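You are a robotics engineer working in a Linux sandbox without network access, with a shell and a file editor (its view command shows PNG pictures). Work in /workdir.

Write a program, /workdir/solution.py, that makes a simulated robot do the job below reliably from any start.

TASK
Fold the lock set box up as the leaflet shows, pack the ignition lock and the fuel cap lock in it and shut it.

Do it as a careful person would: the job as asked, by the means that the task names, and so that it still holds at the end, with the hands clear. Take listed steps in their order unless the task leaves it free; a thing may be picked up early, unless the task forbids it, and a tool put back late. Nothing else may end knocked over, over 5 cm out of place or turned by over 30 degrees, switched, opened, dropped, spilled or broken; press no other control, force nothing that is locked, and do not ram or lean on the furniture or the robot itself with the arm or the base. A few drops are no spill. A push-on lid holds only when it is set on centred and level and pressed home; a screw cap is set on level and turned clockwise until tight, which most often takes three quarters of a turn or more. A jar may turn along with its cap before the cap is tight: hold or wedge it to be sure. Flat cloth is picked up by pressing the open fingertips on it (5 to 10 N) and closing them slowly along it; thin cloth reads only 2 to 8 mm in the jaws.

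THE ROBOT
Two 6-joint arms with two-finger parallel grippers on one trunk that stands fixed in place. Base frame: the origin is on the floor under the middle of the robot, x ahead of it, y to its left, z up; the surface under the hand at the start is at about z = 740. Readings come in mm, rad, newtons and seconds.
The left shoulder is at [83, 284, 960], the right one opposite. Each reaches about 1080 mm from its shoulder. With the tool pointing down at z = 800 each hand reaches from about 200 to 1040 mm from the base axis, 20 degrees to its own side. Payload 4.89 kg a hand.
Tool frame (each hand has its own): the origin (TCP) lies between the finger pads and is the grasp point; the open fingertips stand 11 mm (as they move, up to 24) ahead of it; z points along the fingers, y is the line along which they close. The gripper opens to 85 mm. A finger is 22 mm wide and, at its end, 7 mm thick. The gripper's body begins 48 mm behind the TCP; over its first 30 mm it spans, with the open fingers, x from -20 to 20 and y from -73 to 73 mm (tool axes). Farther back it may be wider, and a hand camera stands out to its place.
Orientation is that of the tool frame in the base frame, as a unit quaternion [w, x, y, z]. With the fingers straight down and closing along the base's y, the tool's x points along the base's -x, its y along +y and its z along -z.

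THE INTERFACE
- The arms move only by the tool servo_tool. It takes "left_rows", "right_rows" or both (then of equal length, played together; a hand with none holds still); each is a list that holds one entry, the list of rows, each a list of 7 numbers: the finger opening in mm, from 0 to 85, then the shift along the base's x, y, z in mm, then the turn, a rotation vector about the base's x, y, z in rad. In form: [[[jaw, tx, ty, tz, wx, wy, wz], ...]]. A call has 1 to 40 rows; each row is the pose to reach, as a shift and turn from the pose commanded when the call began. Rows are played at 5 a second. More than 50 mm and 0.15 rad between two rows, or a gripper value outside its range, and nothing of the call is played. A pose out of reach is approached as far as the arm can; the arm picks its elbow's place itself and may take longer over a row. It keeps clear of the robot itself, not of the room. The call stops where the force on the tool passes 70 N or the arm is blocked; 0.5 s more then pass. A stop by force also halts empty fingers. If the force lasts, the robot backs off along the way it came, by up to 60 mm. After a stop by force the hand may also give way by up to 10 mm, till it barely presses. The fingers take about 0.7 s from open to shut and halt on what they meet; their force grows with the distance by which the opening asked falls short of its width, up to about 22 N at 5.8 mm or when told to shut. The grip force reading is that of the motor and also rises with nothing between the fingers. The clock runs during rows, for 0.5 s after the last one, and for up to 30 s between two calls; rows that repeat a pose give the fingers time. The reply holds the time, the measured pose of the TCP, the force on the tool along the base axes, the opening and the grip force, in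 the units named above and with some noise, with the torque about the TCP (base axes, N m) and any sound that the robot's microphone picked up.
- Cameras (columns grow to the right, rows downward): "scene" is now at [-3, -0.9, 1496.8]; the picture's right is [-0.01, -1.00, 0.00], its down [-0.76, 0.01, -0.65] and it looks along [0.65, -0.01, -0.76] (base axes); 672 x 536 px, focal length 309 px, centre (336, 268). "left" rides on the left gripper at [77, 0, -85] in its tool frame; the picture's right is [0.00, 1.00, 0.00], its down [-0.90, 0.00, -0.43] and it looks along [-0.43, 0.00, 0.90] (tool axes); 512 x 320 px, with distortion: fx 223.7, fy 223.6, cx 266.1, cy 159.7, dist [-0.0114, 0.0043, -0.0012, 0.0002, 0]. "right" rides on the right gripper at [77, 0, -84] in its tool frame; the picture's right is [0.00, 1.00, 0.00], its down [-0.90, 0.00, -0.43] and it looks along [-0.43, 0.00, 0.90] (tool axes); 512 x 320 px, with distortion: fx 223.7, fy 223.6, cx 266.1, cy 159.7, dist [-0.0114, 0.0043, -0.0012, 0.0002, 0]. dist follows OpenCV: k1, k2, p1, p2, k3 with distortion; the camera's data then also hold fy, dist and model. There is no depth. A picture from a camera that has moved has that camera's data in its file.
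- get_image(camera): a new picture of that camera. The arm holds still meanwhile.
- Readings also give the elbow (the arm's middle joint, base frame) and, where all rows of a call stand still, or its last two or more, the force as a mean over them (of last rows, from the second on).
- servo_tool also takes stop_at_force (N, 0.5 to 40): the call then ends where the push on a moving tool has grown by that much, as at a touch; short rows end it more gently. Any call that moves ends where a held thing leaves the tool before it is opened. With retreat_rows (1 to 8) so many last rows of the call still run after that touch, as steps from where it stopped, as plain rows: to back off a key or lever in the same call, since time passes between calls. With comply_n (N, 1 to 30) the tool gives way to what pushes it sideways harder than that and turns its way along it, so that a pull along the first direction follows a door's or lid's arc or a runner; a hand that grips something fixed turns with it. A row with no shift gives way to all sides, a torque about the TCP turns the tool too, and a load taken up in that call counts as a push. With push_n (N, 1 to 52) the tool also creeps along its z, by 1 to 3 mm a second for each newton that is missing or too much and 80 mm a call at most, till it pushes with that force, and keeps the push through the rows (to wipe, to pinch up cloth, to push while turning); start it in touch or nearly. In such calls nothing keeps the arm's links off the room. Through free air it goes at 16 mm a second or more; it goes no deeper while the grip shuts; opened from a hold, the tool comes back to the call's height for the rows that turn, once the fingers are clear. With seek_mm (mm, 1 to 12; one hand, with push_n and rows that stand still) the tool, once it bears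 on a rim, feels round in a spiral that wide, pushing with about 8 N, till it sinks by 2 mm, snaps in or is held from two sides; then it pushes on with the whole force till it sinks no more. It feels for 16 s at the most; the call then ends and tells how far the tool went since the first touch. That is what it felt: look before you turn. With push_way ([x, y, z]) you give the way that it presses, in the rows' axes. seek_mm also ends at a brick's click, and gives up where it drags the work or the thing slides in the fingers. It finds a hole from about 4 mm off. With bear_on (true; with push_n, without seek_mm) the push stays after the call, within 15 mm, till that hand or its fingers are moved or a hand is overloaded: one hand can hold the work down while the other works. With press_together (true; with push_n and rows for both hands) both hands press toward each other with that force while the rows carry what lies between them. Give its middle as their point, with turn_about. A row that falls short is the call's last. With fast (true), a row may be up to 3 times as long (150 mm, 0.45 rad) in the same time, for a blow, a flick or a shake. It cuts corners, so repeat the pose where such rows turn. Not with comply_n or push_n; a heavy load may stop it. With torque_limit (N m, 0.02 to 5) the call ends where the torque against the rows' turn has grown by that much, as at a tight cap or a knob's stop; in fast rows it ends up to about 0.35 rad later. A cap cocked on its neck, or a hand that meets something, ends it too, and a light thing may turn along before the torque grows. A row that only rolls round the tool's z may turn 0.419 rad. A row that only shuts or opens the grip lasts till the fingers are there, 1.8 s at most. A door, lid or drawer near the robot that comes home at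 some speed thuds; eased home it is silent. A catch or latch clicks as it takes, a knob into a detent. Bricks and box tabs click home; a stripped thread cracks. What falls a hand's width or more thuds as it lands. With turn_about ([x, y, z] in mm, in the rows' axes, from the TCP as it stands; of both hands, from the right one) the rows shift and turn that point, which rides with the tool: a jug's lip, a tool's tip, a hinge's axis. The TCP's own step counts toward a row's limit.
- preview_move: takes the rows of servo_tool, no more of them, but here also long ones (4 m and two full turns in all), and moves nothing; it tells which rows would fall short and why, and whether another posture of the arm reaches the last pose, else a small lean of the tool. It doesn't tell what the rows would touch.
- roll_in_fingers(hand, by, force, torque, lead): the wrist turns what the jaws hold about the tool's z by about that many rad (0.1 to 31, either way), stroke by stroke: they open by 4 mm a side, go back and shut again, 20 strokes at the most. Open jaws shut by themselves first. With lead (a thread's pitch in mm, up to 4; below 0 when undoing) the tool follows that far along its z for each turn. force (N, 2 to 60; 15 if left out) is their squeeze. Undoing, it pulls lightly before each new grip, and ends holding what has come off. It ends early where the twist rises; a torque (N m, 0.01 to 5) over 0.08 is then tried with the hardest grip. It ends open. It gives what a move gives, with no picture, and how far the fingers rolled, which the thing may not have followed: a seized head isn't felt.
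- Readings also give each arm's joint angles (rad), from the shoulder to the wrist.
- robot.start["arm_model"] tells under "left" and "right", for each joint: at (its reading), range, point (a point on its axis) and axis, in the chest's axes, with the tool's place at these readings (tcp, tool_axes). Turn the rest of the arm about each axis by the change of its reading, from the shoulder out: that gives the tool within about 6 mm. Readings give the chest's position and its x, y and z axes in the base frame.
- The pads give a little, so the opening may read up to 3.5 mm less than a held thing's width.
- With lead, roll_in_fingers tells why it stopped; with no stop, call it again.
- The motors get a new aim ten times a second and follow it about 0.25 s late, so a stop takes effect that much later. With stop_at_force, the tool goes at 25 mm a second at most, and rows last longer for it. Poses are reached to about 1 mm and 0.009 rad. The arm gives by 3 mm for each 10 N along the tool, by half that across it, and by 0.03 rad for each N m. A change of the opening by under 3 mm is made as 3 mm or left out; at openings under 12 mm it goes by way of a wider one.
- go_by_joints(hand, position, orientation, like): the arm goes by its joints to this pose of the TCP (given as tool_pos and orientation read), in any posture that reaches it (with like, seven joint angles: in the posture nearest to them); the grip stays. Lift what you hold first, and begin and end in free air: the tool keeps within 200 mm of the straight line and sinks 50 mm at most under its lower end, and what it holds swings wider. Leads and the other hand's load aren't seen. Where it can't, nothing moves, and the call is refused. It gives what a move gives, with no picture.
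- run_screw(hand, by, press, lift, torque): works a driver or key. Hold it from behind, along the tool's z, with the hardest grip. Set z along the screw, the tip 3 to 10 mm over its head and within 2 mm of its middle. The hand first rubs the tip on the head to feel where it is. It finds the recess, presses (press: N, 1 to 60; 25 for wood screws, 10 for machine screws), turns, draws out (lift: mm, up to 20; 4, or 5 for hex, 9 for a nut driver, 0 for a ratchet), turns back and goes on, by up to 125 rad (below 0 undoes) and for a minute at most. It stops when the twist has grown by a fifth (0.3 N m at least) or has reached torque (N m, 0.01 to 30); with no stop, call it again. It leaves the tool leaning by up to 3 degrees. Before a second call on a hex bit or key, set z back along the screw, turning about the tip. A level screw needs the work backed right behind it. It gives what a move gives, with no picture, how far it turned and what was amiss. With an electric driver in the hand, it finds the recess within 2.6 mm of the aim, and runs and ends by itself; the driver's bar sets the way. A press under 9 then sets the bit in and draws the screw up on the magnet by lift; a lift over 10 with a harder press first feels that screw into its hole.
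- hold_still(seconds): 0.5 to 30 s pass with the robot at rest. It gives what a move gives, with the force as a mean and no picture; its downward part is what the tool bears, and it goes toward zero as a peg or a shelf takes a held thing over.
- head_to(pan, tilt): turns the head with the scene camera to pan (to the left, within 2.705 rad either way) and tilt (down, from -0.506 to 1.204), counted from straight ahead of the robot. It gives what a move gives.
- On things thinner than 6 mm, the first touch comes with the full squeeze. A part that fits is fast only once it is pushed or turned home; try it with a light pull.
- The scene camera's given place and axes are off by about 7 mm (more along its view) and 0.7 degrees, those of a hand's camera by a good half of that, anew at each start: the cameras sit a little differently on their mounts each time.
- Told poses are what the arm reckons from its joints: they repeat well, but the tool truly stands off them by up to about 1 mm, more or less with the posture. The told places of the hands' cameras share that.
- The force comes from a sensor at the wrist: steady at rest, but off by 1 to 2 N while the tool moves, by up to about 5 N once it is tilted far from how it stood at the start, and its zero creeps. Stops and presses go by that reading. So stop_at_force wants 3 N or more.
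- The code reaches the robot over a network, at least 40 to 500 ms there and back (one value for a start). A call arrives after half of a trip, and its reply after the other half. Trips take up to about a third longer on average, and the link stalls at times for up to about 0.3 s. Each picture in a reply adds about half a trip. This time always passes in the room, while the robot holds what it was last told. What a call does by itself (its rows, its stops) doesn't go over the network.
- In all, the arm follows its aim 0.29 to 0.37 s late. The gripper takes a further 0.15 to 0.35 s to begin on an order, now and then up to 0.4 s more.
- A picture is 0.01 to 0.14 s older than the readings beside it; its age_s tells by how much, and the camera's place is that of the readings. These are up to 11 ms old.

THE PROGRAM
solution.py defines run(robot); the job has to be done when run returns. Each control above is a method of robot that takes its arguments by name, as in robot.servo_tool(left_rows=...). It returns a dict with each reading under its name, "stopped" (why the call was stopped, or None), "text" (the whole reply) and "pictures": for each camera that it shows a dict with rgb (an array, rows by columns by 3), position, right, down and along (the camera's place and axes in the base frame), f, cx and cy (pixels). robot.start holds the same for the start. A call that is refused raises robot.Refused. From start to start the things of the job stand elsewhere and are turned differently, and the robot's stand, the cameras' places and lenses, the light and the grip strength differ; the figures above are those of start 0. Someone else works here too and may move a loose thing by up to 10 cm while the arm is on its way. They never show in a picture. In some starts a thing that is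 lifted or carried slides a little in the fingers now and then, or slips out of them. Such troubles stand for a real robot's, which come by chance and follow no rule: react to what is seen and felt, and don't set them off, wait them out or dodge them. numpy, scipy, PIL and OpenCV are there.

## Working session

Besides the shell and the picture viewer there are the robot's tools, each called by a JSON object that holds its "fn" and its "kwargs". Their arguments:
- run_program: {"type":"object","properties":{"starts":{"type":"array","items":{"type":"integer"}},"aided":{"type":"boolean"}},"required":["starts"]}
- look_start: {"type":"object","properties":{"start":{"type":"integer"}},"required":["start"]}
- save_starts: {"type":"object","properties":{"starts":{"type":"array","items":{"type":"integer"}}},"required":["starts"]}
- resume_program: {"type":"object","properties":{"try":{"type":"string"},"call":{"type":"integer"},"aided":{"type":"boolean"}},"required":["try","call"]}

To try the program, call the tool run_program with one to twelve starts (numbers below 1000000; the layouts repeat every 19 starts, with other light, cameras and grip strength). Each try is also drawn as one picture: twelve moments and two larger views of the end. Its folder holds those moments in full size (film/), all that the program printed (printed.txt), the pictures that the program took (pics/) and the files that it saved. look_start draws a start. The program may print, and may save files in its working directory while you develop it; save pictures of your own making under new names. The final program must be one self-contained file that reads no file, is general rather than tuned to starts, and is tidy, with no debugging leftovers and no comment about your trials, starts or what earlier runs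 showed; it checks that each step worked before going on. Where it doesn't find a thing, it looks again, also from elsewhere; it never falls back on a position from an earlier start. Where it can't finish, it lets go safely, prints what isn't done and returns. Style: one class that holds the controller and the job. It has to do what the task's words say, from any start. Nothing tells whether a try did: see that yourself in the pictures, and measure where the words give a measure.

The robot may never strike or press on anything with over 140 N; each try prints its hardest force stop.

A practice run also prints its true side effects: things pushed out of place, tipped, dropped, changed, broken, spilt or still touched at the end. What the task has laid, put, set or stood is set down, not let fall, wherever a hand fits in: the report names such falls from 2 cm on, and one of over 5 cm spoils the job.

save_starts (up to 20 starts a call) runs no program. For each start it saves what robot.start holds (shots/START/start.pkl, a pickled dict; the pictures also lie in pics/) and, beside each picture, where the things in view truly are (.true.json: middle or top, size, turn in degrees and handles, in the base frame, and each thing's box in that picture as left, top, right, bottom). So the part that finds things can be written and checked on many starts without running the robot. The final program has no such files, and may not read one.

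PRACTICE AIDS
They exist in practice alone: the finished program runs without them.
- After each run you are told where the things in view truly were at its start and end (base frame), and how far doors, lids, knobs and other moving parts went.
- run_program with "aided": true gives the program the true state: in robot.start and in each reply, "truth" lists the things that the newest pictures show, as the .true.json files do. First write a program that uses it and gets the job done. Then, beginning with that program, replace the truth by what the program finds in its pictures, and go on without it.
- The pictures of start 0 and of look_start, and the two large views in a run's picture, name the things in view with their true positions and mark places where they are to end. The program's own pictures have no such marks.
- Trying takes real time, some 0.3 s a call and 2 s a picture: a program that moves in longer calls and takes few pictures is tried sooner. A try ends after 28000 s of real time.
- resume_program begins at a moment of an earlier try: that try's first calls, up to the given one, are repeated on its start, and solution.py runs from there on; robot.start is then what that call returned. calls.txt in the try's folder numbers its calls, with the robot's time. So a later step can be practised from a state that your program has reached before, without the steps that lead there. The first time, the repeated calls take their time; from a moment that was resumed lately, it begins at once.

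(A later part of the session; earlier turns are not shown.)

```bash
cd /workdir && ls && wc -l src/*.py && cat mk && cat src/1_head.py src/2_*.py
```

```text
__pycache__
dev
lg
mk
pics
runs
shots
sl
solution.py
src
start0
v
  113 src/1_head.py
  156 src/2_motion.py
  164 src/3_model.py
  176 src/4_see.py
  125 src/5_place.py
  196 src/6_fold.py
  182 src/7_locks.py
  131 src/8_shut.py
 1243 total
#!/bin/bash
cd /workdir; if [ "$1" = final ]; then cat src/[0-9]*.py > solution.py; else cat src/[0-9]*.py dev/devlog.py $1 > solution.py; fi; python3 -m py_compile solution.py && wc -l solution.py
"""Folds the lock set box, packs the ignition lock and the fuel cap lock in it and shuts it.

Lengths are in mm, forces in N and angles in degrees. Most poses are given in the box's frame:
the origin lies on the table under the middle of the floor panel, a runs across the box, away
from the robot, b runs toward the lid and z up. The frame is mirrored when the lid lies to the
robot's right, so that one set of moves serves both ways round.
"""
import itertools
import re

import cv2
import numpy as np
from scipy import ndimage
from scipy.optimize import least_squares
from scipy.spatial.transform import Rotation

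HANDS = ("left", "right")
X, Y, Z = np.eye(3)
FINGERS_DOWN = np.diag([-1.0, 1.0, -1.0])
CAMERA_ON_TOOL = np.array([77.0, 0.0, -85.0])
MOUNT_SPREAD = {"scene": [5, 5, 8, 0.6, 0.6, 0.6], **{hand: [3, 3, 4, 0.35, 0.35, 0.35] for hand in HANDS}}
WRIST = 242.0
UPRIGHT_REACH = 900.0
HEAD_POSES = [(0, 0.85), (0.3, 0.75), (-0.3, 0.95)]
TABLE_Z = 740.0
CARD = 3.0

# The map of the table: cells of MAP_CELL mm, rows along the base's x and columns along its y.
MAP_CELL = 3.0
MAP = np.stack(np.meshgrid(np.arange(270, 1170, MAP_CELL), np.arange(-780, 780, MAP_CELL), indexing="ij"), -1)

# For each lock: the width at which it is gripped, the radius of a circle round it, its places
# in the tray and the hand's azimuth when it is set down there.
LOCKS = {
    "ignition lock": {"width": 30, "radius": 55, "places": [(-30, 3), (30, 3)], "azimuth": 230},
    "fuel cap lock": {"width": 56, "radius": 28, "azimuth": 180,
                      "places": [(47, 2), (-52, 2), (56, -18), (56, 20), (-56, -18), (-56, 20)]},
}

# The part of the table that the box and the fingers need while the box is folded.
WORK_AREA = [(-30, -225), (30, -225), (100, -180), (172, -130), (172, 130), (160, 235), (80, 295), (25, 335),
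             (-25, 335), (-80, 295), (-160, 235), (-172, 130), (-172, -130), (-100, -180)]

# Pairs of opposite edges by which two fingertips can slide the flat blank: a point and its outward normal.
BLANK_GRIPS = [(((0, -170), (0, -1)), ((0, 284.5), (0, 1)))] + [
    (((-140, b), (-1, 0)), ((140, b), (1, 0))) for b in (40, 0, -40)]

# The flat blank: for each panel its parent, a point on its crease, the way in which it leaves
# the crease and its outline. Panels ending in + or - come as a mirrored pair.
MIDDLE_PANELS = {
    "floor": (None, (0, 0), (0, 1), [(91.5, -69), (91.5, 69)]),
    "front": ("floor", (0, -69), (0, -1), [(93, -117), (93, -69)]),
    "rim": ("front", (0, -117), (0, -1), [(89, -124), (89, -117)]),
    "inner": ("rim", (0, -124), (0, -1),
              [(33, -170), (36, -173.3), (66, -173.3), (69, -170), (86.3, -170), (89, -124)]),
    "back": ("floor", (0, 69), (0, 1), [(93, 69), (93, 117)]),
    "lid": ("back", (0, 117), (0, 1), [(87, 117), (87, 245)]),
    "flap": ("lid", (0, 245), (0, 1), [(82.5, 245), (71, 284.5)]),
}
PAIRED_PANELS = {
    "side": ("floor", (91.5, 0), (1, 0), [(91.5, -65.6), (140, -65.6), (140, 65.6), (91.5, 65.6)]),
    "front ear": ("side", (0, -65.6), (0, -1),
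                  [(94.5, -65.6), (94.5, -125.7), (128.5, -125.7), (138, -105), (138, -65.6)]),
    "back ear": ("side", (0, 65.6), (0, 1), [(94.5, 65.6), (138, 65.6), (138, 101.5), (128.5, 122), (94.5, 122)]),
    "wing": ("lid", (87, 0), (1, 0),
             [(87, 124), (98, 126.5), (110, 137.5), (119, 151), (127.2, 168), (127.2, 223.5), (87, 239)]),
}

# The stretch of each paired panel's cut edge that shows the card's flutes: its a, and its b from and to.
FLUTED_EDGES = {"side": (140, -60, 60), "front ear": (138, -105, -67), "back ear": (138, 67, 102), "wing": (127.2, 168, 223)}
FLUTE_PITCH = 7.7

# The outer top edge of the tray once its walls are locked.
TRAY_TOP = [(-93.8, -71, 47), (93.8, -71, 47), (93.8, 64, 47), (-93.8, 64, 47)]


def sin(deg):
    return np.sin(np.radians(deg))


def cos(deg):
    return np.cos(np.radians(deg))


def wrap(deg, period=360):
    return (deg + period / 2) % period - period / 2


def turn(axis, deg):
    return Rotation.from_rotvec(np.asarray(axis, float) * np.radians(deg)).as_matrix()


def rotvec(matrix):
    return Rotation.from_matrix(matrix).as_rotvec()


def tool(camera=180, lean=0, toward=0):
    """Fingers down, the camera on the side of azimuth `camera`, the hand leaning `toward` an azimuth."""
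    return turn([-sin(toward), cos(toward), 0], lean) @ turn(Z, camera - 180) @ FINGERS_DOWN


def signs(names):
    """On which sides of the box the paired panels among these lie."""
    return [1 if name.endswith("+") else -1 for name in names if name[-1] in "+-"]


def finger_length(opening):
    """How far the fingertips stand ahead of the TCP."""
    return np.sqrt(57.5 ** 2 - (opening / 2 - 5.5) ** 2) - 33.2


class LockSetPacker:
    """The controller of both arms and the job. A step that cannot be done raises RuntimeError."""

    def __init__(self, robot):
        self.robot = robot
        self.reply = robot.start
        self.sounds = ""
        self.rise = {hand: 0.0 for hand in HANDS}
        self.aim = {hand: self.measured(hand) for hand in HANDS}
        self.shoulders = {hand: self.shoulder(hand) for hand in HANDS}
        self.mounts = {camera: np.zeros(6) for camera in ("scene",) + HANDS}
        self.calibrated = False
        self.mirror, self.front_hand, self.lid_hand = 1, "right", "left"
        self.box = np.array([700.0, 0.0, 0.0])
        self.angles = {}
        self.table_edge = self.clearance = self.floor_room = None
        self.loose = []
        self.build_model()

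    # ------------------------------------------------------------------ readings

    def call(self, name, **arguments):
        reply = getattr(self.robot, name)(**arguments)
        if "left_tool_pos" in reply:
            self.reply = reply
        self.sounds += " ".join(re.findall(r"heard: (.*)", reply["text"]))
        return reply

    def picture(self, camera):
        pic = dict(self.call("get_image", camera=camera)["pictures"][camera], name=camera)
        pic["position"] = pic["position"] - Z * self.rise.get(camera, 0.0)
        return pic

    def shoulder(self, hand):
        """Where the arm's first, upright axis stands."""
        start = self.robot.start
        point = np.array(start["arm_model"][hand]["point"][0])
        return (start["chest position"] + point @ np.array(start["chest axes"]))[:2]

    def measured(self, hand):
        w, x, y, z = self.reply[hand + "_orientation"]
        return (np.array(self.reply[hand + "_tool_pos"]) - Z * self.rise[hand],
                Rotation.from_quat([x, y, z, w]).as_matrix(), float(np.clip(self.opening(hand), 0, 85)))

    def opening(self, hand):
        return self.reply[hand + "_gripper_width"]

    def force(self, hand):
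        """The force on the tool in the box's frame."""
        force = self.reply.get(hand + "_mean force", self.reply[hand + "_contact_force"])
        return np.array(force) @ self.box_axes(self.box)[0]

    def tip(self, hand, edge=(0, 0, 0)):
        """Where the fingertips are in the box's frame; `edge` is a point beside their middle."""
        position, matrix, opening = self.measured(hand)
        axes, origin = self.box_axes(self.box)
        return (position + matrix @ [edge[0], edge[1] * self.mirror, edge[2] + finger_length(opening)] - origin) @ axes

    # ------------------------------------------------------------------ moving

    def at(self, point, matrix, jaw=0, edge=(0, 0, 0), box=None):
        """The pose (TCP, axes, opening) that puts the fingertips at a point of the box's frame."""
        axes, origin = self.box_axes(self.box if box is None else box)
        matrix = axes @ matrix @ np.diag([1, self.mirror, 1])
        offset = [edge[0], edge[1] * self.mirror, edge[2] + finger_length(jaw)]
        return origin + axes @ np.asarray(point, float) - matrix @ offset, matrix, jaw

    def reach_lean(self, hand, point, height=0):
        """The turn that leans a hand toward its shoulder as far as it takes to reach this high over a point."""
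        way = self.shoulders[hand] - point[:2]
        far = np.linalg.norm(way)
        beyond = far - UPRIGHT_REACH + height ** 2 / 1600
        return turn([-way[1] / far, way[0] / far, 0], np.clip(beyond / 4.5, 0, 28))

    def move(self, paths, step=40, holding=False, **limits):
        """Takes each hand in `paths` through its poses, in rows of `step` mm at most.

        Returns False if the move ended early at a touch that was asked for, or because what the
        hand was `holding` left it."""
        rows = {hand: [self.aim[hand]] for hand in paths}
        for goals in zip(*paths.values()):
            legs = [(rows[hand], *rows[hand][-1][:2], *goal) for hand, goal in zip(paths, goals)]
            count = int(max(max(np.linalg.norm(p1 - p0) / step, np.linalg.norm(rotvec(r1 @ r0.T)) / 0.13)
                            for _, p0, r0, p1, r1, _ in legs)) + 1
            for row, p0, r0, p1, r1, jaw in legs:
                spin = np.degrees(rotvec(r1 @ r0.T))
                row += [(p0 + (p1 - p0) * t, turn(spin, t) @ r0, jaw) for t in np.arange(1, count + 1) / count]
        done, total, restarts = 1, len(next(iter(rows.values()))), 0
        both = {hand: rows.get(hand, [self.aim[hand]] * total) for hand in HANDS}
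        while done < total:
            batch = {hand: [[float(jaw), *(p - self.aim[hand][0]).tolist(), *rotvec(r @ self.aim[hand][1].T).tolist()]
                            for p, r, jaw in rows[hand][done:done + 40]] for hand in rows}
            count = min(next((i for i, row in enumerate(part) if np.linalg.norm(row[4:]) > 2.6), len(part))
                        for part in batch.values())
            reply = self.call("servo_tool", **{hand + "_rows": [batch[hand][:count]] for hand in rows}, **limits)
            stopped = reply["stopped"]
            if not stopped:
                done += count
                for hand in rows:
                    self.aim[hand] = rows[hand][done - 1]
                    if hand + " hand out of reach" in reply["text"]:
                        self.settle_aim(hand)
                continue
            # After a stop both hands count from where they stand, so a hand that was pressing has to press anew.
            rows = both
            self.aim = {hand: self.measured(hand)[:2] + rows[hand][done][2:] for hand in HANDS}
            if "stop_at_force" in limits or (holding and "left the tool" in stopped):
                return False
            restarts += 1
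            if "left the tool" not in stopped or restarts > 8:
                raise RuntimeError("a move was stopped: " + stopped)
            row = re.search(r"row (\d+)", stopped)
            done += max(int(row.group(1)) - 1, 0) if row else 0
        return True

    def settle_aim(self, hand):
        """Counts from where a free hand stands if it has not come to the pose it was sent to."""
        if np.linalg.norm(self.measured(hand)[0] - self.aim[hand][0]) > 2:
            self.aim[hand] = self.measured(hand)[:2] + self.aim[hand][2:]

    def go(self, hand, *poses, **options):
        return self.move({hand: poses}, **options)

    def shift(self, hand, by=(0, 0, 0), jaw=None, **options):
        position, matrix, opening = self.aim[hand]
        position = position + self.box_axes(self.box)[0] @ np.asarray(by, float)
        return self.go(hand, (position, matrix, opening if jaw is None else jaw), **options)

    def wait(self, seconds):
        self.call("hold_still", seconds=seconds)

    def lifted(self, hand, height):
        """The hand's pose, raised if need be until the fingertips are this high over the table."""
        position, matrix, jaw = self.aim[hand]
        return position + Z * max(height - self.tip(hand)[2], 0), matrix, jaw

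    def aside(self, hand):
        return np.array([480.0, np.sign(self.shoulders[hand][1]) * 500, TABLE_Z + 360]), FINGERS_DOWN, 85

    def stand_aside(self, *hands):
        self.move({hand: [self.lifted(hand, 150), self.aside(hand)] for hand in hands or HANDS}, step=48)

    def view_pose(self, hand, point, height, camera=180, lean=0):
        """The pose from which the hand's camera, `height` over the table, has this point in clear view."""
        matrix = tool(camera, lean, camera + 180)
        for _ in range(2):
            sight = matrix @ [-sin(12), 0, cos(12)]
            position = np.array([*point[:2], TABLE_Z]) + sight * height / sight[2] - matrix @ CAMERA_ON_TOOL
            pose, matrix = (position, matrix, 85), self.reach_lean(hand, position - WRIST * matrix[:, 2], height - 60) @ matrix
        return pose

    def look_from(self, poses):
        """Brings the hands to these poses, lets them settle and takes a picture with each."""
        self.move({hand: [self.lifted(hand, 100), pose, pose, pose] for hand, pose in poses.items()})
        pics = [self.picture(hand) for hand in poses]
        for hand in HANDS:
            self.settle_aim(hand)
        return pics
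```

```bash
cd /workdir && cat src/3_*.py src/4_*.py
```

```text
    # ------------------------------------------------------------------ model of the box

    def build_model(self):
        """Sets up the panels, a map of which panel lies where, and points along the cut edges."""
        self.panels = {}
        for name, (parent, point, way, half) in MIDDLE_PANELS.items():
            self.panels[name] = (parent, point, way, half + [(-u, v) for u, v in half[::-1]])
        for name, (parent, point, way, outline) in PAIRED_PANELS.items():
            for s, tag in ((1, "+"), (-1, "-")):
                self.panels[name + tag] = (parent + tag * (parent in PAIRED_PANELS), (s * point[0], point[1]),
                                           (s * way[0], way[1]), [(s * u, v) for u, v in outline[::s]])
        self.panel_map = np.zeros((1200, 1200), np.uint8)
        for k, panel in enumerate(self.panels.values()):
            cv2.fillPoly(self.panel_map, [np.int32((np.array(panel[3]) + 300) * 32)], k + 1, shift=4)
        self.edges = {}
        for name, outline in [(name, panel[3]) for name, panel in self.panels.items()] + [("tray", TRAY_TOP)]:
            corners = np.array([(*corner, 0)[:3] for corner in outline], float)
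            points, outward = [], []
            for p, q in zip(corners, np.roll(corners, -1, 0)):
                length = np.linalg.norm(q - p)
                count = int(length / 4.5)
                points += [p + (q - p) * (i + 1) / (count + 1) for i in range(count)]
                outward += [np.cross(q - p, Z) / length] * count
            points, outward = np.array(points), np.array(outward)
            cut = outward[:, 1] < 0.5 if name == "tray" else self.panel_at(points + 1.2 * outward) == 0
            self.edges[name] = points[cut], outward[cut]

    def panel_at(self, points):
        cells = np.clip(np.nan_to_num((points[..., :2] + 300) * 2 + 0.5), 0, 1199).astype(int)
        return self.panel_map[cells[..., 1], cells[..., 0]]

    def box_axes(self, pose):
        return turn(Z, pose[2]) @ np.diag([self.mirror, 1.0, 1.0]), np.array([pose[0], pose[1], TABLE_Z])

    def panel_frames(self, pose, angles):
        """For each panel the map from the flat blank's middle plane to the base frame."""
        axes, origin = self.box_axes(pose)
        frames = {}
        for name, (parent, point, way, _) in self.panels.items():
            matrix, shift = frames.get(parent, (axes, origin + Z * CARD / 2))
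            if angles.get(name):
                bend, point = turn([way[1], -way[0], 0], angles[name]), np.array([*point, 0.0])
                matrix, shift = matrix @ bend, shift + matrix @ (point - bend @ point)
            frames[name] = matrix, shift
        return frames

    def cast(self, frames, eye, rays):
        """The number of the first panel on each ray (0 for none) and how far along the ray it lies."""
        first, nearest = np.zeros(rays.shape[:-1], int), np.full(rays.shape[:-1], np.inf)
        for k, (matrix, shift) in enumerate(frames.values()):
            start, ways = (eye - shift) @ matrix, rays @ matrix
            far = -start[2] / np.where(abs(ways[..., 2]) < 1e-9, 1e-9, ways[..., 2])
            hit = (self.panel_at(start + ways * far[..., None]) == k + 1) & (far > 0) & (far < nearest)
            first[hit], nearest[hit] = k + 1, far[hit]
        return first, nearest

    # ------------------------------------------------------------------ cameras

    def camera_frame(self, pic, mount=None):
        """The camera's axes and place, corrected for how it sits on its mount."""
        mount = self.mounts[pic["name"]] if mount is None else mount
        axes = np.column_stack([pic["right"], pic["down"], pic["along"]])
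        return axes @ turn(mount[3:], 1), pic["position"] + axes @ mount[:3]

    def project(self, pic, points, mount=None):
        axes, eye = self.camera_frame(pic, mount)
        seen = (points - eye) @ axes
        depth = np.maximum(seen[..., 2], 1.0)
        x, y = np.clip(seen[..., 0] / depth, -2, 2), np.clip(seen[..., 1] / depth, -2, 2)
        k1, k2, p1, p2, k3 = pic.get("dist", np.zeros(5))
        r2 = x * x + y * y
        k = 1 + r2 * (k1 + r2 * (k2 + r2 * k3))
        x, y = x * k + 2 * p1 * x * y + p2 * (r2 + 2 * x * x), y * k + p1 * (r2 + 2 * y * y) + 2 * p2 * x * y
        return np.stack([pic["cx"] + pic["f"] * x, pic["cy"] + pic.get("fy", pic["f"]) * y], -1)

    def rays(self, pic, pixels):
        lens = np.array([[pic["f"], 0, pic["cx"]], [0, pic.get("fy", pic["f"]), pic["cy"]], [0, 0, 1]])
        flat = cv2.undistortPoints(np.float64(pixels).reshape(-1, 1, 2), lens, np.float64(pic.get("dist", np.zeros(5))))
        return np.pad(flat[:, 0], ((0, 0), (0, 1)), constant_values=1) @ self.camera_frame(pic)[0].T

    @staticmethod
    def sample(pic, pixels):
        """The colours at these pixels; black outside the picture."""
        pixels = np.float32(pixels)
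        return cv2.remap(np.float32(pic["rgb"]), pixels[..., 0], pixels[..., 1], cv2.INTER_LINEAR)

    @staticmethod
    def is_card(rgb):
        r, g, b = np.moveaxis(rgb, -1, 0)
        return (r - b > 0.12 * r + 5) & (r > 0.96 * g)

    # ------------------------------------------------------------------ finding the box

    def edge_points(self, frames, eye, names):
        """Points on the cut edges as they show from this eye, and the edges' directions."""
        points, along = [], []
        for name in names:
            (matrix, shift), (flat, outward) = frames.get(name, frames["floor"]), self.edges[name]
            to_eye = (eye - shift) @ matrix - flat
            face = np.sign(to_eye[:, 2]) * (np.sum(to_eye * outward, 1) < 0)
            points.append((flat + np.outer(face, Z) * CARD / 2) @ matrix.T + shift)
            along.append(np.cross(Z, outward) @ matrix.T)
        return np.vstack(points), np.vstack(along)

    def match_outline(self, pic, frames, names, window):
        """Finds the box's outline in a picture within `window` mm of where it is expected.

        Gives which edge points were found, their pixels, their normals in the picture and how
        many should have been in view."""
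        eye = self.camera_frame(pic)[1]
        points, along = self.edge_points(frames, eye, names)
        pixels = self.project(pic, points)
        normal = (self.project(pic, points + along) - pixels)[:, ::-1] * [1, -1]
        normal /= np.linalg.norm(normal, axis=1, keepdims=True) + 1e-9
        scale = pic["f"] / np.median(np.linalg.norm(points - eye, axis=1))
        gap = 1.5 + 2.5 * scale
        behind, ahead = (self.cast(frames, eye, self.rays(pic, pixels + s * gap * normal))[0] > 0 for s in (-1, 1))
        normal[ahead] *= -1
        reach = int(np.ceil(2 + window * scale))
        steps = np.arange(-reach - 3, reach + 3.1, 0.5)
        colours = self.sample(pic, pixels[:, None] + steps[:, None] * normal[:, None])
        brightness = colours.max(-1)
        shown = (behind != ahead) & (brightness[:, len(steps) // 2 - 4:len(steps) // 2 + 5].max(1) > 45)
        slope = -ndimage.gaussian_filter1d(colours @ [2.0, -1.0, -1.0], 1.6, axis=1, order=1)
        card = self.is_card(colours)
        allowed = card[:, :-12] & (brightness[:, 12:] > 35) & (brightness.min(1, keepdims=True) > 0)
        best = 6 + np.argmax(slope[:, 6:-6] * allowed, 1)
        rows = np.arange(len(best))
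        before, peak, after = (slope[rows, best + k] for k in (-1, 0, 1))
        found = shown & allowed[rows, best - 6] & (peak > 4) & (peak >= before) & (peak >= after)
        offset = steps[best] + 0.25 * (before - after) / np.minimum(before - 2 * peak + after, -1e-6)
        return found, (pixels + offset[:, None] * normal)[found], normal[found], int(shown.sum())

    def fit_box(self, pics, pose, names, calibrate=False, still=False, windows=(14, 7, 3, 2)):
        """Fits the box's place (x, y, turn) to the outlines of these panels in the pictures.

        With `calibrate` the cameras' mounts are fitted too, with `still` only they. Gives the place
        and the share of the outline that agrees with it."""
        cameras = sorted({pic["name"] for pic in pics}) if calibrate else []
        spread = np.concatenate([[1e-3 if still else 1e3] * 3] + [MOUNT_SPREAD[name] for name in cameras])
        expected = np.concatenate([pose, np.zeros(6 * len(cameras))])
        x = np.concatenate([pose] + [self.mounts[name] for name in cameras])
        for window in windows:
            frames = self.panel_frames(x[:3], self.angles)
            matches = [self.match_outline(pic, frames, names, window) for pic in pics]
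            if sum(len(match[1]) for match in matches) < 15:
                return np.array(pose, float), 0.0
            axes, origin = self.box_axes(x[:3])
            local = [(self.edge_points(frames, self.camera_frame(pic)[1], names)[0][match[0]] - origin) @ axes
                     for pic, match in zip(pics, matches)]

            def errors(x):
                axes, origin = self.box_axes(x[:3])
                mounts = dict(zip(cameras, x[3:].reshape(-1, 6)))
                return np.concatenate([
                    np.sum((self.project(pic, points @ axes.T + origin, mounts.get(pic["name"])) - pixels) * normal, 1)
                    for pic, points, (_, pixels, normal, _) in zip(pics, local, matches)])

            for _ in range(3):
                weight = 1 / np.sqrt(1 + (errors(x) / (0.25 * window)) ** 2)
                x = least_squares(lambda x: np.r_[errors(x) * weight, (x - expected) / spread], x, method="lm").x
            self.mounts.update(zip(cameras, x[3:].reshape(-1, 6)))
        return x[:3], np.sum(abs(errors(x)) < 1.5) / max(sum(match[3] for match in matches), 30)

    def flat_panels(self):
        """The panels that still lie flat on the table, and the tray's walls once they are locked."""
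        flat = set()
        for name, panel in self.panels.items():
            if not self.angles.get(name) and (panel[0] is None or panel[0] in flat):
                flat.add(name)
        return sorted(flat - {"floor"}) + ["tray"] * (self.angles.get("inner") == 90)

    def top_view(self, pic, grid, height=0):
        """What a picture shows on a level grid, which of it is the box, and the pixels behind it."""
        points = np.dstack([grid, np.full(grid.shape[:2], TABLE_Z + height)])
        eye, pixels = self.camera_frame(pic)[1], self.project(pic, points)
        box = self.cast(self.panel_frames(self.box, self.angles), eye, points - eye)[0] > 0
        return self.sample(pic, pixels), box, pixels

    def search_box(self, pic):
        """Looks for the box's shape all over the head camera's picture and takes its place if it fits."""
        grid, eye = MAP[::2, ::2], self.camera_frame(pic)[1]
        warmth = np.float32(self.top_view(pic, grid)[0] @ [2.0, -1.0, -1.0])
        patch = np.stack(np.meshgrid(*[np.arange(-55, 56) * 2 * MAP_CELL] * 2, [TABLE_Z], indexing="ij"), -1)[:, :, 0]
        rays = patch + [*self.box[:2], 0] - eye
        found = []
        for yaw in self.box[2] + np.arange(-180, 180, 4):
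            shape = self.cast(self.panel_frames([*self.box[:2], yaw], self.angles), eye, rays)[0] > 0
            ring = ndimage.binary_dilation(shape, iterations=4) & ~shape
            score = cv2.filter2D(warmth, -1, np.float32(shape / shape.sum() - ring / ring.sum()))
            found.append((score.max(), *grid.reshape(-1, 2)[score.argmax()], wrap(yaw)))
        pose, agreement = self.fit_box([pic], max(found)[1:], list(self.panels))
        if agreement > 0.4:
            self.box = pose
        return agreement > 0.4

    def foreign(self, top, box):
        """Where a top view shows neither the green table nor the box's brown card."""
        top = cv2.GaussianBlur(top, (0, 0), 1.2)
        green, warm = (top @ weights / (top.sum(-1) + 1) for weights in ([-1.0, 2.0, -1.0], [1.0, 0.0, -1.0]))
        table = green > np.median(np.append(green[green > 0.05], 0.1)) - 0.04
        card = warm > np.median(np.append(warm[box & (warm > 0.08)], 0.165)) - 0.085
        return ~table & ~(ndimage.binary_dilation(box, iterations=3) & card)

    @staticmethod
    def blobs(mask, grid, area):
        """The patches of a mask that have at least this area, with their middles, headings and sizes."""
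        cell = abs(grid[1, 0, 0] - grid[0, 0, 0])
        labels, count = ndimage.label(ndimage.binary_opening(mask))
        found = []
        for k in range(1, count + 1):
            points = grid[labels == k]
            if len(points) * cell ** 2 > area:
                axes = np.linalg.svd(points - points.mean(0), full_matrices=False)[2]
                low, high = np.percentile(points @ axes.T, [0.5, 99.5], axis=0)
                found.append({"middle": (low + high) / 2 @ axes, "points": points, "length": high[0] - low[0],
                              "breadth": high[1] - low[1], "heading": np.degrees(np.arctan2(axes[0, 1], axes[0, 0]))})
        return found

    def map_table(self, pic):
        """Finds the table's edges, the room that the furniture leaves and the loose things."""
        top, box, _ = self.top_view(pic, MAP)
        other = self.foreign(top, box)
        x, y = MAP[:, 0, 0], MAP[0, :, 1]
        across = np.nanmedian(np.where(box, np.nan, top[..., 1])[:, abs(y) < 450], axis=1)
        self.table_edge = x[np.argmax(ndimage.gaussian_filter1d(across, 1, order=1) * (x > 330) * (x < 720))]
        along = np.median((top[..., 1] * ~other)[abs(x - self.table_edge - 170) < 130], axis=0)
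        along = ndimage.gaussian_filter1d(along, 1, order=1) * (abs(y) > 400)
        other &= ~(self.is_card(top) & (x < self.table_edge + 40)[:, None])
        other |= (y <= y[np.argmax(along * (y < 0))]) | (y >= y[np.argmin(along * (y > 0))])
        other &= (x > self.table_edge + 10)[:, None]
        large = cv2.morphologyEx(np.uint8(other), cv2.MORPH_OPEN, np.ones((29, 29), np.uint8))
        fixed = other & ndimage.binary_dilation(large, iterations=8)
        self.clearance = ndimage.distance_transform_edt(~fixed) * MAP_CELL
        self.floor_room = np.minimum(self.clearance, ndimage.distance_transform_edt(~box) * MAP_CELL)
        eye = self.camera_frame(pic)[1]
        self.loose = []
        for blob in self.blobs(other & ~fixed, MAP, 700):
            blob["middle"] += (eye[:2] - blob["middle"]) * 17 / (eye[2] - TABLE_Z)
            if 35 < blob["length"] < 170 and self.stretch(blob["middle"]) < 1050:
                self.loose.append(blob)

    def stretch(self, point):
        """How far the nearer arm has to reach for a point."""
        return min(np.linalg.norm(point[:2] - shoulder) for shoulder in self.shoulders.values())

    @staticmethod
    def on_map(values, points):
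        cells = np.clip(np.round((np.asarray(points)[..., :2] - MAP[0, 0]) / MAP_CELL), 0, np.array(MAP.shape[:2]) - 1)
        return values[cells[..., 0].astype(int), cells[..., 1].astype(int)]

    def look_round(self, pan, tilt):
        """A picture from the head, with the hands out of the way."""
        self.stand_aside()
        self.call("head_to", pan=pan, tilt=tilt)
        return self.picture("scene")

    def look_at_box(self):
        """A picture from each hand, one over either half of the box."""
        axes, origin = self.box_axes(self.box)
        middle = origin + axes[:, 1] * 65
        return self.look_from({hand: self.view_pose(hand, middle + Y * np.sign(self.shoulders[hand][1]) * 135, 310)
                               for hand in HANDS})

    def locate_box(self):
        """Finds the box afresh with all three cameras, and what else is on the table."""
        for head in HEAD_POSES:
            scene = self.look_round(*head)
            if not self.search_box(scene):
                continue
            pics = self.look_at_box()
            pose = self.fit_box(pics, self.box, self.flat_panels(), windows=(40, 20, 10))[0]
            mounts = dict(self.mounts)
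            pose, agreement = self.fit_box(pics, pose, self.flat_panels(), not self.calibrated, windows=(8, 4, 2))
            if agreement > 0.45:
                self.box = pose
                if not self.angles:
                    self.fit_box([scene], pose, list(self.panels), calibrate=True, still=True, windows=(40, 20, 10, 5))
                self.map_table(scene)
                return pics
            self.mounts = mounts
        raise RuntimeError("the box is nowhere to be seen")

    def calibrate(self):
        """Looks at the flat blank from three sides with each hand, which shows how the cameras sit."""
        axes, origin = self.box_axes(self.box)
        pics = []
        for hand in HANDS:
            self.stand_aside()
            for camera, aim in ((95, 45), (180, 25), (265, 45)):
                point = origin + axes[:, 1] * 55 + aim * np.array([cos(camera), sin(camera), 0])
                if camera == 95:
                    self.go(hand, self.view_pose(hand, point, 280))
                pics += self.look_from({hand: self.view_pose(hand, point, 280, camera, 8)})
        self.stand_aside()
        mounts = dict(self.mounts)
        pose, agreement = self.fit_box(pics, self.box, list(self.panels), calibrate=True)
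        self.calibrated = agreement > 0.7
        self.box, self.mounts = (pose, self.mounts) if self.calibrated else (self.box, mounts)
        return self.calibrated

    def inspect(self):
        """Looks at the box from above and follows it if it has moved. Gives the pictures."""
        pics = self.look_at_box()
        pose, agreement = self.fit_box(pics, self.box, self.flat_panels(), windows=(10, 5, 3, 2))
        if agreement < 0.5:
            return self.locate_box()
        self.box = pose
        return pics

    def flute_angle(self, pics, name):
        """The angle at which the flutes in a panel's upturned edge show best; 0 if they show nowhere."""
        a, low, high = FLUTED_EDGES[name[:-1]]
        b = np.arange(low, high, 0.7)
        line = np.column_stack([np.full(len(b), a * signs([name])[0]), b, 0 * b])
        angles = np.arange(50, 126)
        frames = [self.panel_frames(self.box, {**self.angles, name: angle})[name] for angle in angles]
        lines = np.array([line @ matrix.T + shift for matrix, shift in frames])
        score = 0
        for pic in pics:
            grey = self.sample(pic, self.project(pic, lines)).mean(-1)
            ripple = (grey / (ndimage.gaussian_filter1d(grey, 8) + 10) - 0.9) * (grey.min(1, keepdims=True) > 0)
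            score += abs(ripple @ (np.exp(2j * np.pi * b / FLUTE_PITCH) * np.hanning(len(b)))) * 2 / len(b)
        self.dbg = score
        return int(angles[np.argmax(ndimage.gaussian_filter1d(score, 1.5))]) if score.max() > 0.05 else 0

    def agreement(self, pics, names, angles):
        """How many points of these panels' outline the pictures show where these angles would put them."""
        frames, count = self.panel_frames(self.box, {**self.angles, **angles}), 0
        for pic in pics:
            found, pixels, normal, _ = self.match_outline(pic, frames, names, 1)
            expected = self.project(pic, self.edge_points(frames, self.camera_frame(pic)[1], names)[0][found])
            count += np.exp(-np.sum((pixels - expected) * normal, 1) ** 2 / 4).sum()
        return count

    def measure_angle(self, pics, name):
        if name[:-1] in FLUTED_EDGES:
            return self.flute_angle(pics, name)
        return max(range(0, 100, 3), key=lambda angle: self.agreement(pics, [name], {name: angle}))
```

```bash
cd /workdir && cat src/5_*.py src/6_*.py
```

```text
    # ------------------------------------------------------------------ laying the blank out for folding

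    def feel_table(self):
        """Touches a free spot of the table with each hand, which tells at what height it reads there."""
        room = np.minimum(self.floor_room, MAP[..., 0] - self.table_edge)
        for blob in self.loose:
            room = np.minimum(room, np.linalg.norm(MAP - blob["middle"], axis=-1) - 55)
        for hand in HANDS:
            wanted = [self.table_edge + 120, np.sign(self.shoulders[hand][1]) * 250]
            spot = MAP.reshape(-1, 2)[np.argmax(np.minimum(room, 70) * 10 - np.linalg.norm(MAP - wanted, axis=-1))]

            def over(height):
                return np.array([*spot, TABLE_Z + height + finger_length(0)]), FINGERS_DOWN, 0

            self.go(hand, over(130), over(50), over(50))
            if not self.go(hand, over(-12), step=3, stop_at_force=5) and abs(self.tip(hand)[2]) < 10:
                self.rise[hand] += self.tip(hand)[2]
                self.aim[hand] = self.measured(hand)[:2] + (0,)
            self.go(hand, over(50))
            self.stand_aside(hand)

    def choose_way_round(self):
        self.mirror = 1 if abs(wrap(self.box[2])) <= 90 else -1
        self.lid_hand, self.front_hand = HANDS[::self.mirror]

    def laid_out(self):
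        """Whether the box lies where both hands reach all of it and the table bears it."""
        x, y, yaw = self.box
        return (abs(x - self.table_edge - 171) < 9 and -135 < y * self.mirror < 5
                and abs(wrap(yaw - 90 * (1 - self.mirror))) < 4)

    def in_base(self, points, box):
        axes, origin = self.box_axes(box)
        return np.asarray(points, float)[..., :2] @ axes[:2, :2].T + origin[:2]

    def slide_path(self, goal, bulge):
        """Places of the blank on its way to the goal, swerving toward the robot by `bulge`."""
        swing = wrap(goal[2] - self.box[2])
        start, end = self.in_base((0, 55), self.box), self.in_base((0, 55), goal)
        path = []
        for t in np.linspace(0, 1, 8 + int((np.linalg.norm(end - start) + 4 * abs(swing) + 2 * bulge) / 12)):
            yaw = self.box[2] + swing * t
            middle = start + (end - start) * t - [bulge * sin(180 * t), 0]
            path.append(np.array([*(middle - self.in_base((0, 55), (0, 0, yaw))), yaw]))
        return path

    def room_beside(self, path, fingers=()):
        """For each cell of the map, how far it is from the blank's way and from the work area at its end."""
        taken = np.zeros(MAP.shape[:2], np.uint8)
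        outline = np.vstack([panel[3] for panel in self.panels.values()]
                            + [np.add(finger, corner) for finger in fingers for corner in ((12, 12), (-12, -12))])
        for shape in [self.in_base(outline, box) for box in path] + [self.in_base(WORK_AREA, path[-1])]:
            cv2.fillConvexPoly(taken, cv2.convexHull(np.int32((shape - MAP[0, 0])[:, ::-1] / MAP_CELL + 0.5)), 1)
        return cv2.distanceTransform(1 - taken, cv2.DIST_L2, 5) * MAP_CELL

    def plan_slide(self):
        """Chooses the goal, the path and the grip, and lists the loose things that are in the way."""
        outline = np.vstack([self.edges[name][0] for name in self.panels])
        plans = []
        for side, bulge, grip in itertools.product((-65, -45, -85, -25, -105), (0, 30, 70), BLANK_GRIPS):
            goal = np.array([self.table_edge + 171, side * self.mirror, 90 * (1 - self.mirror)])
            path = self.slide_path(goal, bulge)
            fingers = [np.add(point, np.multiply(normal, 16)) for point, normal in grip]
            tracks = np.array([self.in_base(fingers, box) for box in path])
            hands = HANDS if np.mean(tracks[:, 0, 1] - tracks[:, 1, 1]) > 0 else HANDS[::-1]
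            gaps = np.array([self.on_map(self.clearance, self.in_base(outline, box)).min() for box in path])
            reach = max(np.linalg.norm(tracks[:, k] - self.shoulders[hand], axis=1).max() for k, hand in enumerate(hands))
            work = max(np.linalg.norm(self.in_base(point, goal) - self.shoulders[hand])
                       for hand, point in ((self.front_hand, (159, -25)), (self.lid_hand, (135, 90))))
            room = self.room_beside(path, fingers)
            blocking = [blob for blob in self.loose if self.on_map(room, blob["middle"]) < blob["length"] / 2 + 20]
            cost = (20 * max(min(gaps[0], 20) - gaps.min(), 0) + 20 * max(35 - self.on_map(self.clearance, tracks).min(), 0)
                    + 20 * max(self.table_edge + 15 - tracks[..., 0].min(), 0) + max(reach - UPRIGHT_REACH, 0)
                    + 10 * max(work - UPRIGHT_REACH, 0) + 30 * len(blocking) + 0.3 * abs(side + 65) + 0.2 * bulge
                    + 10 * BLANK_GRIPS.index(grip))
            plans.append((cost, path, dict(zip(hands, grip)), blocking, room))
        return min(plans, key=lambda plan: plan[0])[1:]

    def slide_blank(self, path, grip):
        """Pinches the flat blank between the sides of both hands' fingertips and slides it along the path."""
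        axes = self.box_axes(path[len(path) // 2])[0]

        def poses(box, gap, height):
            for hand, (point, normal) in grip.items():
                way = 1 if (axes @ [*normal, 0])[0] < 0 else -1
                matrix = tool(np.degrees(np.arctan2(way * normal[1], way * normal[0])))
                place = (*np.add(point, np.multiply(normal, gap)), height)
                own = self.box_axes(box)[0]
                lean = own.T @ self.reach_lean(hand, self.at(place, matrix, box=box)[0] + 11 * own @ [*normal, 0]) @ own
                yield self.at(place, lean @ matrix, edge=(-11 * way, 0, 0), box=box)

        def both(stations, **options):
            self.move(dict(zip(grip, zip(*[poses(*station) for station in stations]))), **options)

        both([(path[0], 10, 140), (path[0], 10, 60), (path[0], 10, 60)])
        pose, agreement = self.fit_box([self.picture(hand) for hand in grip], self.box, self.flat_panels())
        if agreement > 0.3 and np.linalg.norm((pose - self.box) * [1, 1, 4]) < 9:
            both([(path[0], 10, 12)])
            both([(path[0], 10, -0.7), (path[0], -1.5, -0.7)], step=4)
            if max(self.tip(hand)[2] for hand in grip) < 1.5:
                both([(box, -1.5, -0.7) for box in path])
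                self.box = path[-1]
            both([(self.box, 8, -0.7), (self.box, 8, 10)], step=4)
        both([(self.box, 10, 140)])

    def lay_out_blank(self):
        """Slides the blank to the middle of the table, square to the robot, and clears the room round it."""
        self.locate_box()
        self.feel_table()
        for _ in range(9):
            self.choose_way_round()
            if self.laid_out():
                path, grip, room = None, None, self.room_beside([self.box])
                blocking = [blob for blob in self.loose if self.on_map(room, blob["middle"]) < blob["length"] / 2 + 12]
            else:
                path, grip, blocking, room = self.plan_slide()
            if blocking:
                self.park(blocking[0], room)
            elif path:
                self.slide_blank(path, grip)
            elif self.calibrated or (self.calibrate() and self.laid_out()):
                return
            self.locate_box()
        raise RuntimeError("the blank could not be laid out for folding")

    # ------------------------------------------------------------------ folding

    def hold_down(self, hand, point, matrix, force):
        """Pins the card to the table with the shut fingertips."""
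        self.go(hand, self.at((*point, 90), matrix), self.at((*point, 14), matrix))
        before = self.force(hand)
        self.go(hand, self.at((*point, CARD - force / 2.2), matrix), step=4)
        change = self.force(hand) - before
        if change[2] < 0.4 * force:
            raise RuntimeError("the holding finger does not bear on the card")
        self.shift(hand, (0.35 * change[0], 0.35 * change[1], 0))

    def crease_pose(self, crease, way, matrix, out, up):
        """The pose with the finger's inner face `out` from a crease, in the panel's way, and `up` over it."""
        way = np.array([*way, 0.0])
        return self.at(np.array([*crease, CARD / 2]) + way * out + Z * up, matrix, edge=-11 * way @ matrix)

    def pry(self, hand, crease, way, width, matrix, angle=60, grip=16):
        """Raises a flat panel by its cut edge, pressing toward the crease. Gives the crease's place as felt."""
        def pose(out, up):
            return self.crease_pose(crease, way, matrix, out, up)

        def arc(angle, radius):
            return pose(radius * cos(angle), radius * sin(angle) - 1.5 * cos(angle))

        self.go(hand, pose(width + 8, 90), pose(width + 8, 8))
        before, radius = self.force(hand), width - 4
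        self.go(hand, pose(width + 7, -2), pose(width + 3, -2), pose(radius, -2), step=3)
        for _ in range(4):
            missing = grip - (self.force(hand) - before)[:2] @ way
            if missing < 2:
                break
            radius -= min(missing / 2.4, 4)
            self.go(hand, pose(radius, -2), step=2)
        error = (self.tip(hand, -11 * np.array([*way, 0]) @ matrix)[:2] - crease) @ way - width + 0.7
        if abs(error) < 6:
            crease, radius = np.add(crease, np.multiply(way, error)), radius - error
        self.go(hand, *[arc(a, radius) for a in range(5, angle + 1, 5)])
        self.go(hand, arc(angle - 5, width + 6), arc(45, width + 14), arc(10, width + 14), step=8)
        return crease

    def overbend(self, hand, crease, way, width, matrix, angle, dwell):
        """Pushes a raised panel over to `angle` and keeps it there, so that it springs back to upright."""
        def pose(a):
            if a <= 90:
                return self.crease_pose(crease, way, matrix, width * cos(a) + 1.5 * sin(a), width * sin(a) - 12)
            radius = width - 12
            return self.crease_pose(crease, way, matrix, radius * cos(a) + 1.5 * sin(a), radius * sin(a) - 1.5 * cos(a))

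        self.go(hand, *[pose(a) for a in [*np.arange(30, angle, 8), angle]])
        if dwell:
            self.wait(dwell)
        self.go(hand, *[pose(a) for a in np.arange(angle - 10, 60, -10)],
                self.crease_pose(crease, way, matrix, width / 2 + 8, 90))

    def fold_up(self, hand, crease, way, width, matrix, angle, dwell, grip=16):
        crease = self.pry(hand, crease, way, width, matrix, grip=grip)
        self.overbend(hand, crease, way, width, matrix, angle, dwell)

    def fold_until_done(self, fold, least):
        """Has `fold` bend the panels named in `least` until each is seen to stand at its least angle."""
        left = list(least)
        for attempt in range(4):
            fold(left, attempt)
            self.angles.update({name: least[name] for name in left})
            pics = self.inspect()
            self.angles.update({name: self.measure_angle(pics, name) for name in left})
            left = [name for name in left if self.angles[name] < least[name]]
            if not left:
                return
        raise RuntimeError("these panels do not stay up: " + ", ".join(left))

    def bend_sides(self, names, attempt):
        self.go(self.front_hand, self.at((0, -200, 140), tool()))
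        self.hold_down(self.lid_hand, (0, 25), tool(180, 35, 90), 26)
        for s in signs(names):
            self.fold_up(self.front_hand, (s * 91.5, -25), (s, 0), 48.5, tool(), 149 + 3 * attempt, 10)
        self.go(self.front_hand, self.at((0, -160, 120), tool()))
        self.let_go(self.lid_hand, 55)

    def fold_sides(self):
        self.inspect()
        self.fold_until_done(self.bend_sides, {"side-": 76, "side+": 76})

    def let_go(self, hand, back):
        """Lifts a holding finger off the card and draws it back along b."""
        point, (_, matrix, _) = self.tip(hand), self.aim[hand]
        matrix = self.box_axes(self.box)[0].T @ matrix @ np.diag([1, self.mirror, 1])
        self.go(hand, self.at((*point[:2], 14), matrix), self.at((point[0], point[1] + back, 110), matrix))

    def swing_ear(self, hand, side, end, angle, dwell):
        """Swings an ear of a standing side into the tray."""
        def pose(a, gap=0, height=14):
            along, out = np.array([-side * sin(a), end * cos(a)]), np.array([side * cos(a), end * sin(a)])
            point = np.array([side * 94, end * 65.5]) + 42 * along + out * (1.5 + gap + abs(out) @ [11, 14])
            return self.at((*point, height), tool())

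        self.go(hand, pose(0, 18, 74), pose(0, 18))
        self.go(hand, *[pose(a) for a in np.linspace(0, angle, 19)])
        self.wait(dwell)
        self.go(hand, *[pose(a) for a in np.linspace(angle, 60, 8)], pose(60, 5, 74))

    def bend_ears(self, names, attempt):
        end = 1 if names[0].startswith("back") else -1
        hand, holder = (self.lid_hand, self.front_hand)[::end]
        self.go(hand, self.at((0, end * 160, 120), tool()))
        self.hold_down(holder, (0, -end * 25), tool(180, 35, -end * 90), 14)
        for side in signs(names):
            self.swing_ear(hand, side, end, 150, 4 + 4 * attempt)
        self.go(hand, self.at((0, end * 160, 120), tool()))
        self.let_go(holder, -end * 45)

    def fold_ears(self):
        self.fold_until_done(self.bend_ears, {"front ear+": 68, "front ear-": 68})
        self.fold_until_done(self.bend_ears, {"back ear+": 68, "back ear-": 68})

    def fold_front(self):
        """Raises the front wall, rolls its inner half over the ears and presses the tabs into their slots."""
        hand, holder, holding = self.front_hand, self.lid_hand, tool(180, 38, 90)
        self.go(hand, self.at((0, -200, 120), tool(-90)))
        self.hold_down(holder, (0, -92), holding, 22)
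        self.pry(hand, (0, -120.5), (0, -1), 49.5, tool(-90), 65, 15)
        self.go(hand, self.at((0, -210, 14), tool(180, 20, -90)))
        self.let_go(holder, 42)
        self.hold_down(holder, (0, 45), holding, 18)

        raising = tool(-90, 20, -90)
        self.go(hand, self.at((0, -200, 14), raising))
        self.go(hand, *[self.at((0, -69 - 88 * cos(a), 8 + 72 * sin(a)), raising) for a in range(0, 91, 10)], step=10)
        self.go(hand, self.at((0, -58, 80), raising), self.at((0, -48, 74), raising))
        self.go(hand, self.at((0, -90, 84), raising), self.at((0, -150, 84), raising), step=15)

        def jaws(b, z, opening, lean=20):
            return self.at((40, b, z), tool(180, lean, -90), opening, edge=(0, opening / 2, 0))

        roll = [jaws(-65 + 36 * sin(a) - 1.5 * cos(a), 53 + 36 * cos(a) + 1.5 * sin(a), opening, lean)
                for a, opening, lean in ((60, 56, 20), (75, 53, 20), (90, 47, 20), (105, 43, 15), (120, 39, 10),
                                         (135, 33, 5), (150, 25, 0), (165, 17, 0))]
        self.go(hand, jaws(-150, 80, 56))
        self.go(hand, jaws(-100, 78, 56), jaws(-50, 78, 56), step=10)
        self.go(hand, *roll[:6], step=4)
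        self.go(hand, *roll[6:], step=4)
        self.let_go(holder, 15)
        self.go(hand, self.at((40, -65.5, 18), tool(), 7))
        self.wait(1)
        locked = self.press_tabs_home()
        self.shift(hand, jaw=30)
        self.shift(hand, (0, 0, 80))
        if not locked:
            raise RuntimeError("the inner wall's tabs did not click into their slots")
        self.angles.update({name: 90 for name in ("front", "rim", "inner", "side+", "side-", "front ear+", "front ear-")})
        self.inspect()

    def press_tabs_home(self):
        """Presses on the rim of the wall that the other hand pinches. True if the tabs were heard to click."""
        hand, leaning = self.lid_hand, tool(180, 35, 180)

        def press(z):
            return self.at((-55, -64.5, z), leaning, edge=(11, 0, 0))

        self.sounds = ""
        self.go(hand, self.at((-55, 60, 100), leaning), press(75))
        for opening in (14, 14, None):
            before = self.force(hand)
            self.go(hand, press(56))
            for z in range(46, 15, -3):
                self.go(hand, press(z), step=2)
                if (self.force(hand) - before)[2] > (41 if "click" in self.sounds else 52):
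                    break
            self.wait(3)
            self.go(hand, press(75), step=10)
            if "click" in self.sounds or opening is None:
                break
            self.shift(self.front_hand, jaw=opening)
            self.shift(self.front_hand, jaw=5)
        self.go(hand, self.at((-55, 100, 100), leaning))
        return "click" in self.sounds

    def bend_lid_flaps(self, names, attempt):
        hand, holder, holding = self.lid_hand, self.front_hand, tool(180, 35, -90)
        self.move({holder: [self.at((0, -20, 140), holding)], hand: [self.at((0, 260, 140), tool())]})
        if signs(names):
            self.hold_down(holder, (0, 157), holding, 22)
            for s in signs(names):
                self.fold_up(hand, (s * 87, 205), (s, 0), 40, tool(), 164, 10 + 8 * attempt, grip=14)
            self.let_go(holder, 0)
        if "flap" in names:
            self.go(hand, self.at((60, 300, 120), tool()), self.at((0, 300, 120), tool(90)))
            self.hold_down(holder, (0, 178), holding, 24)
            self.fold_up(hand, (0, 245), (0, 1), 39, tool(90), 110, 0, grip=18)
            self.let_go(holder, -20)
        self.go(holder, self.at((0, -65, 140), tool()))

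    def fold_lid_flaps(self):
        self.fold_until_done(self.bend_lid_flaps, {"wing-": 90, "wing+": 90, "flap": 39})
```

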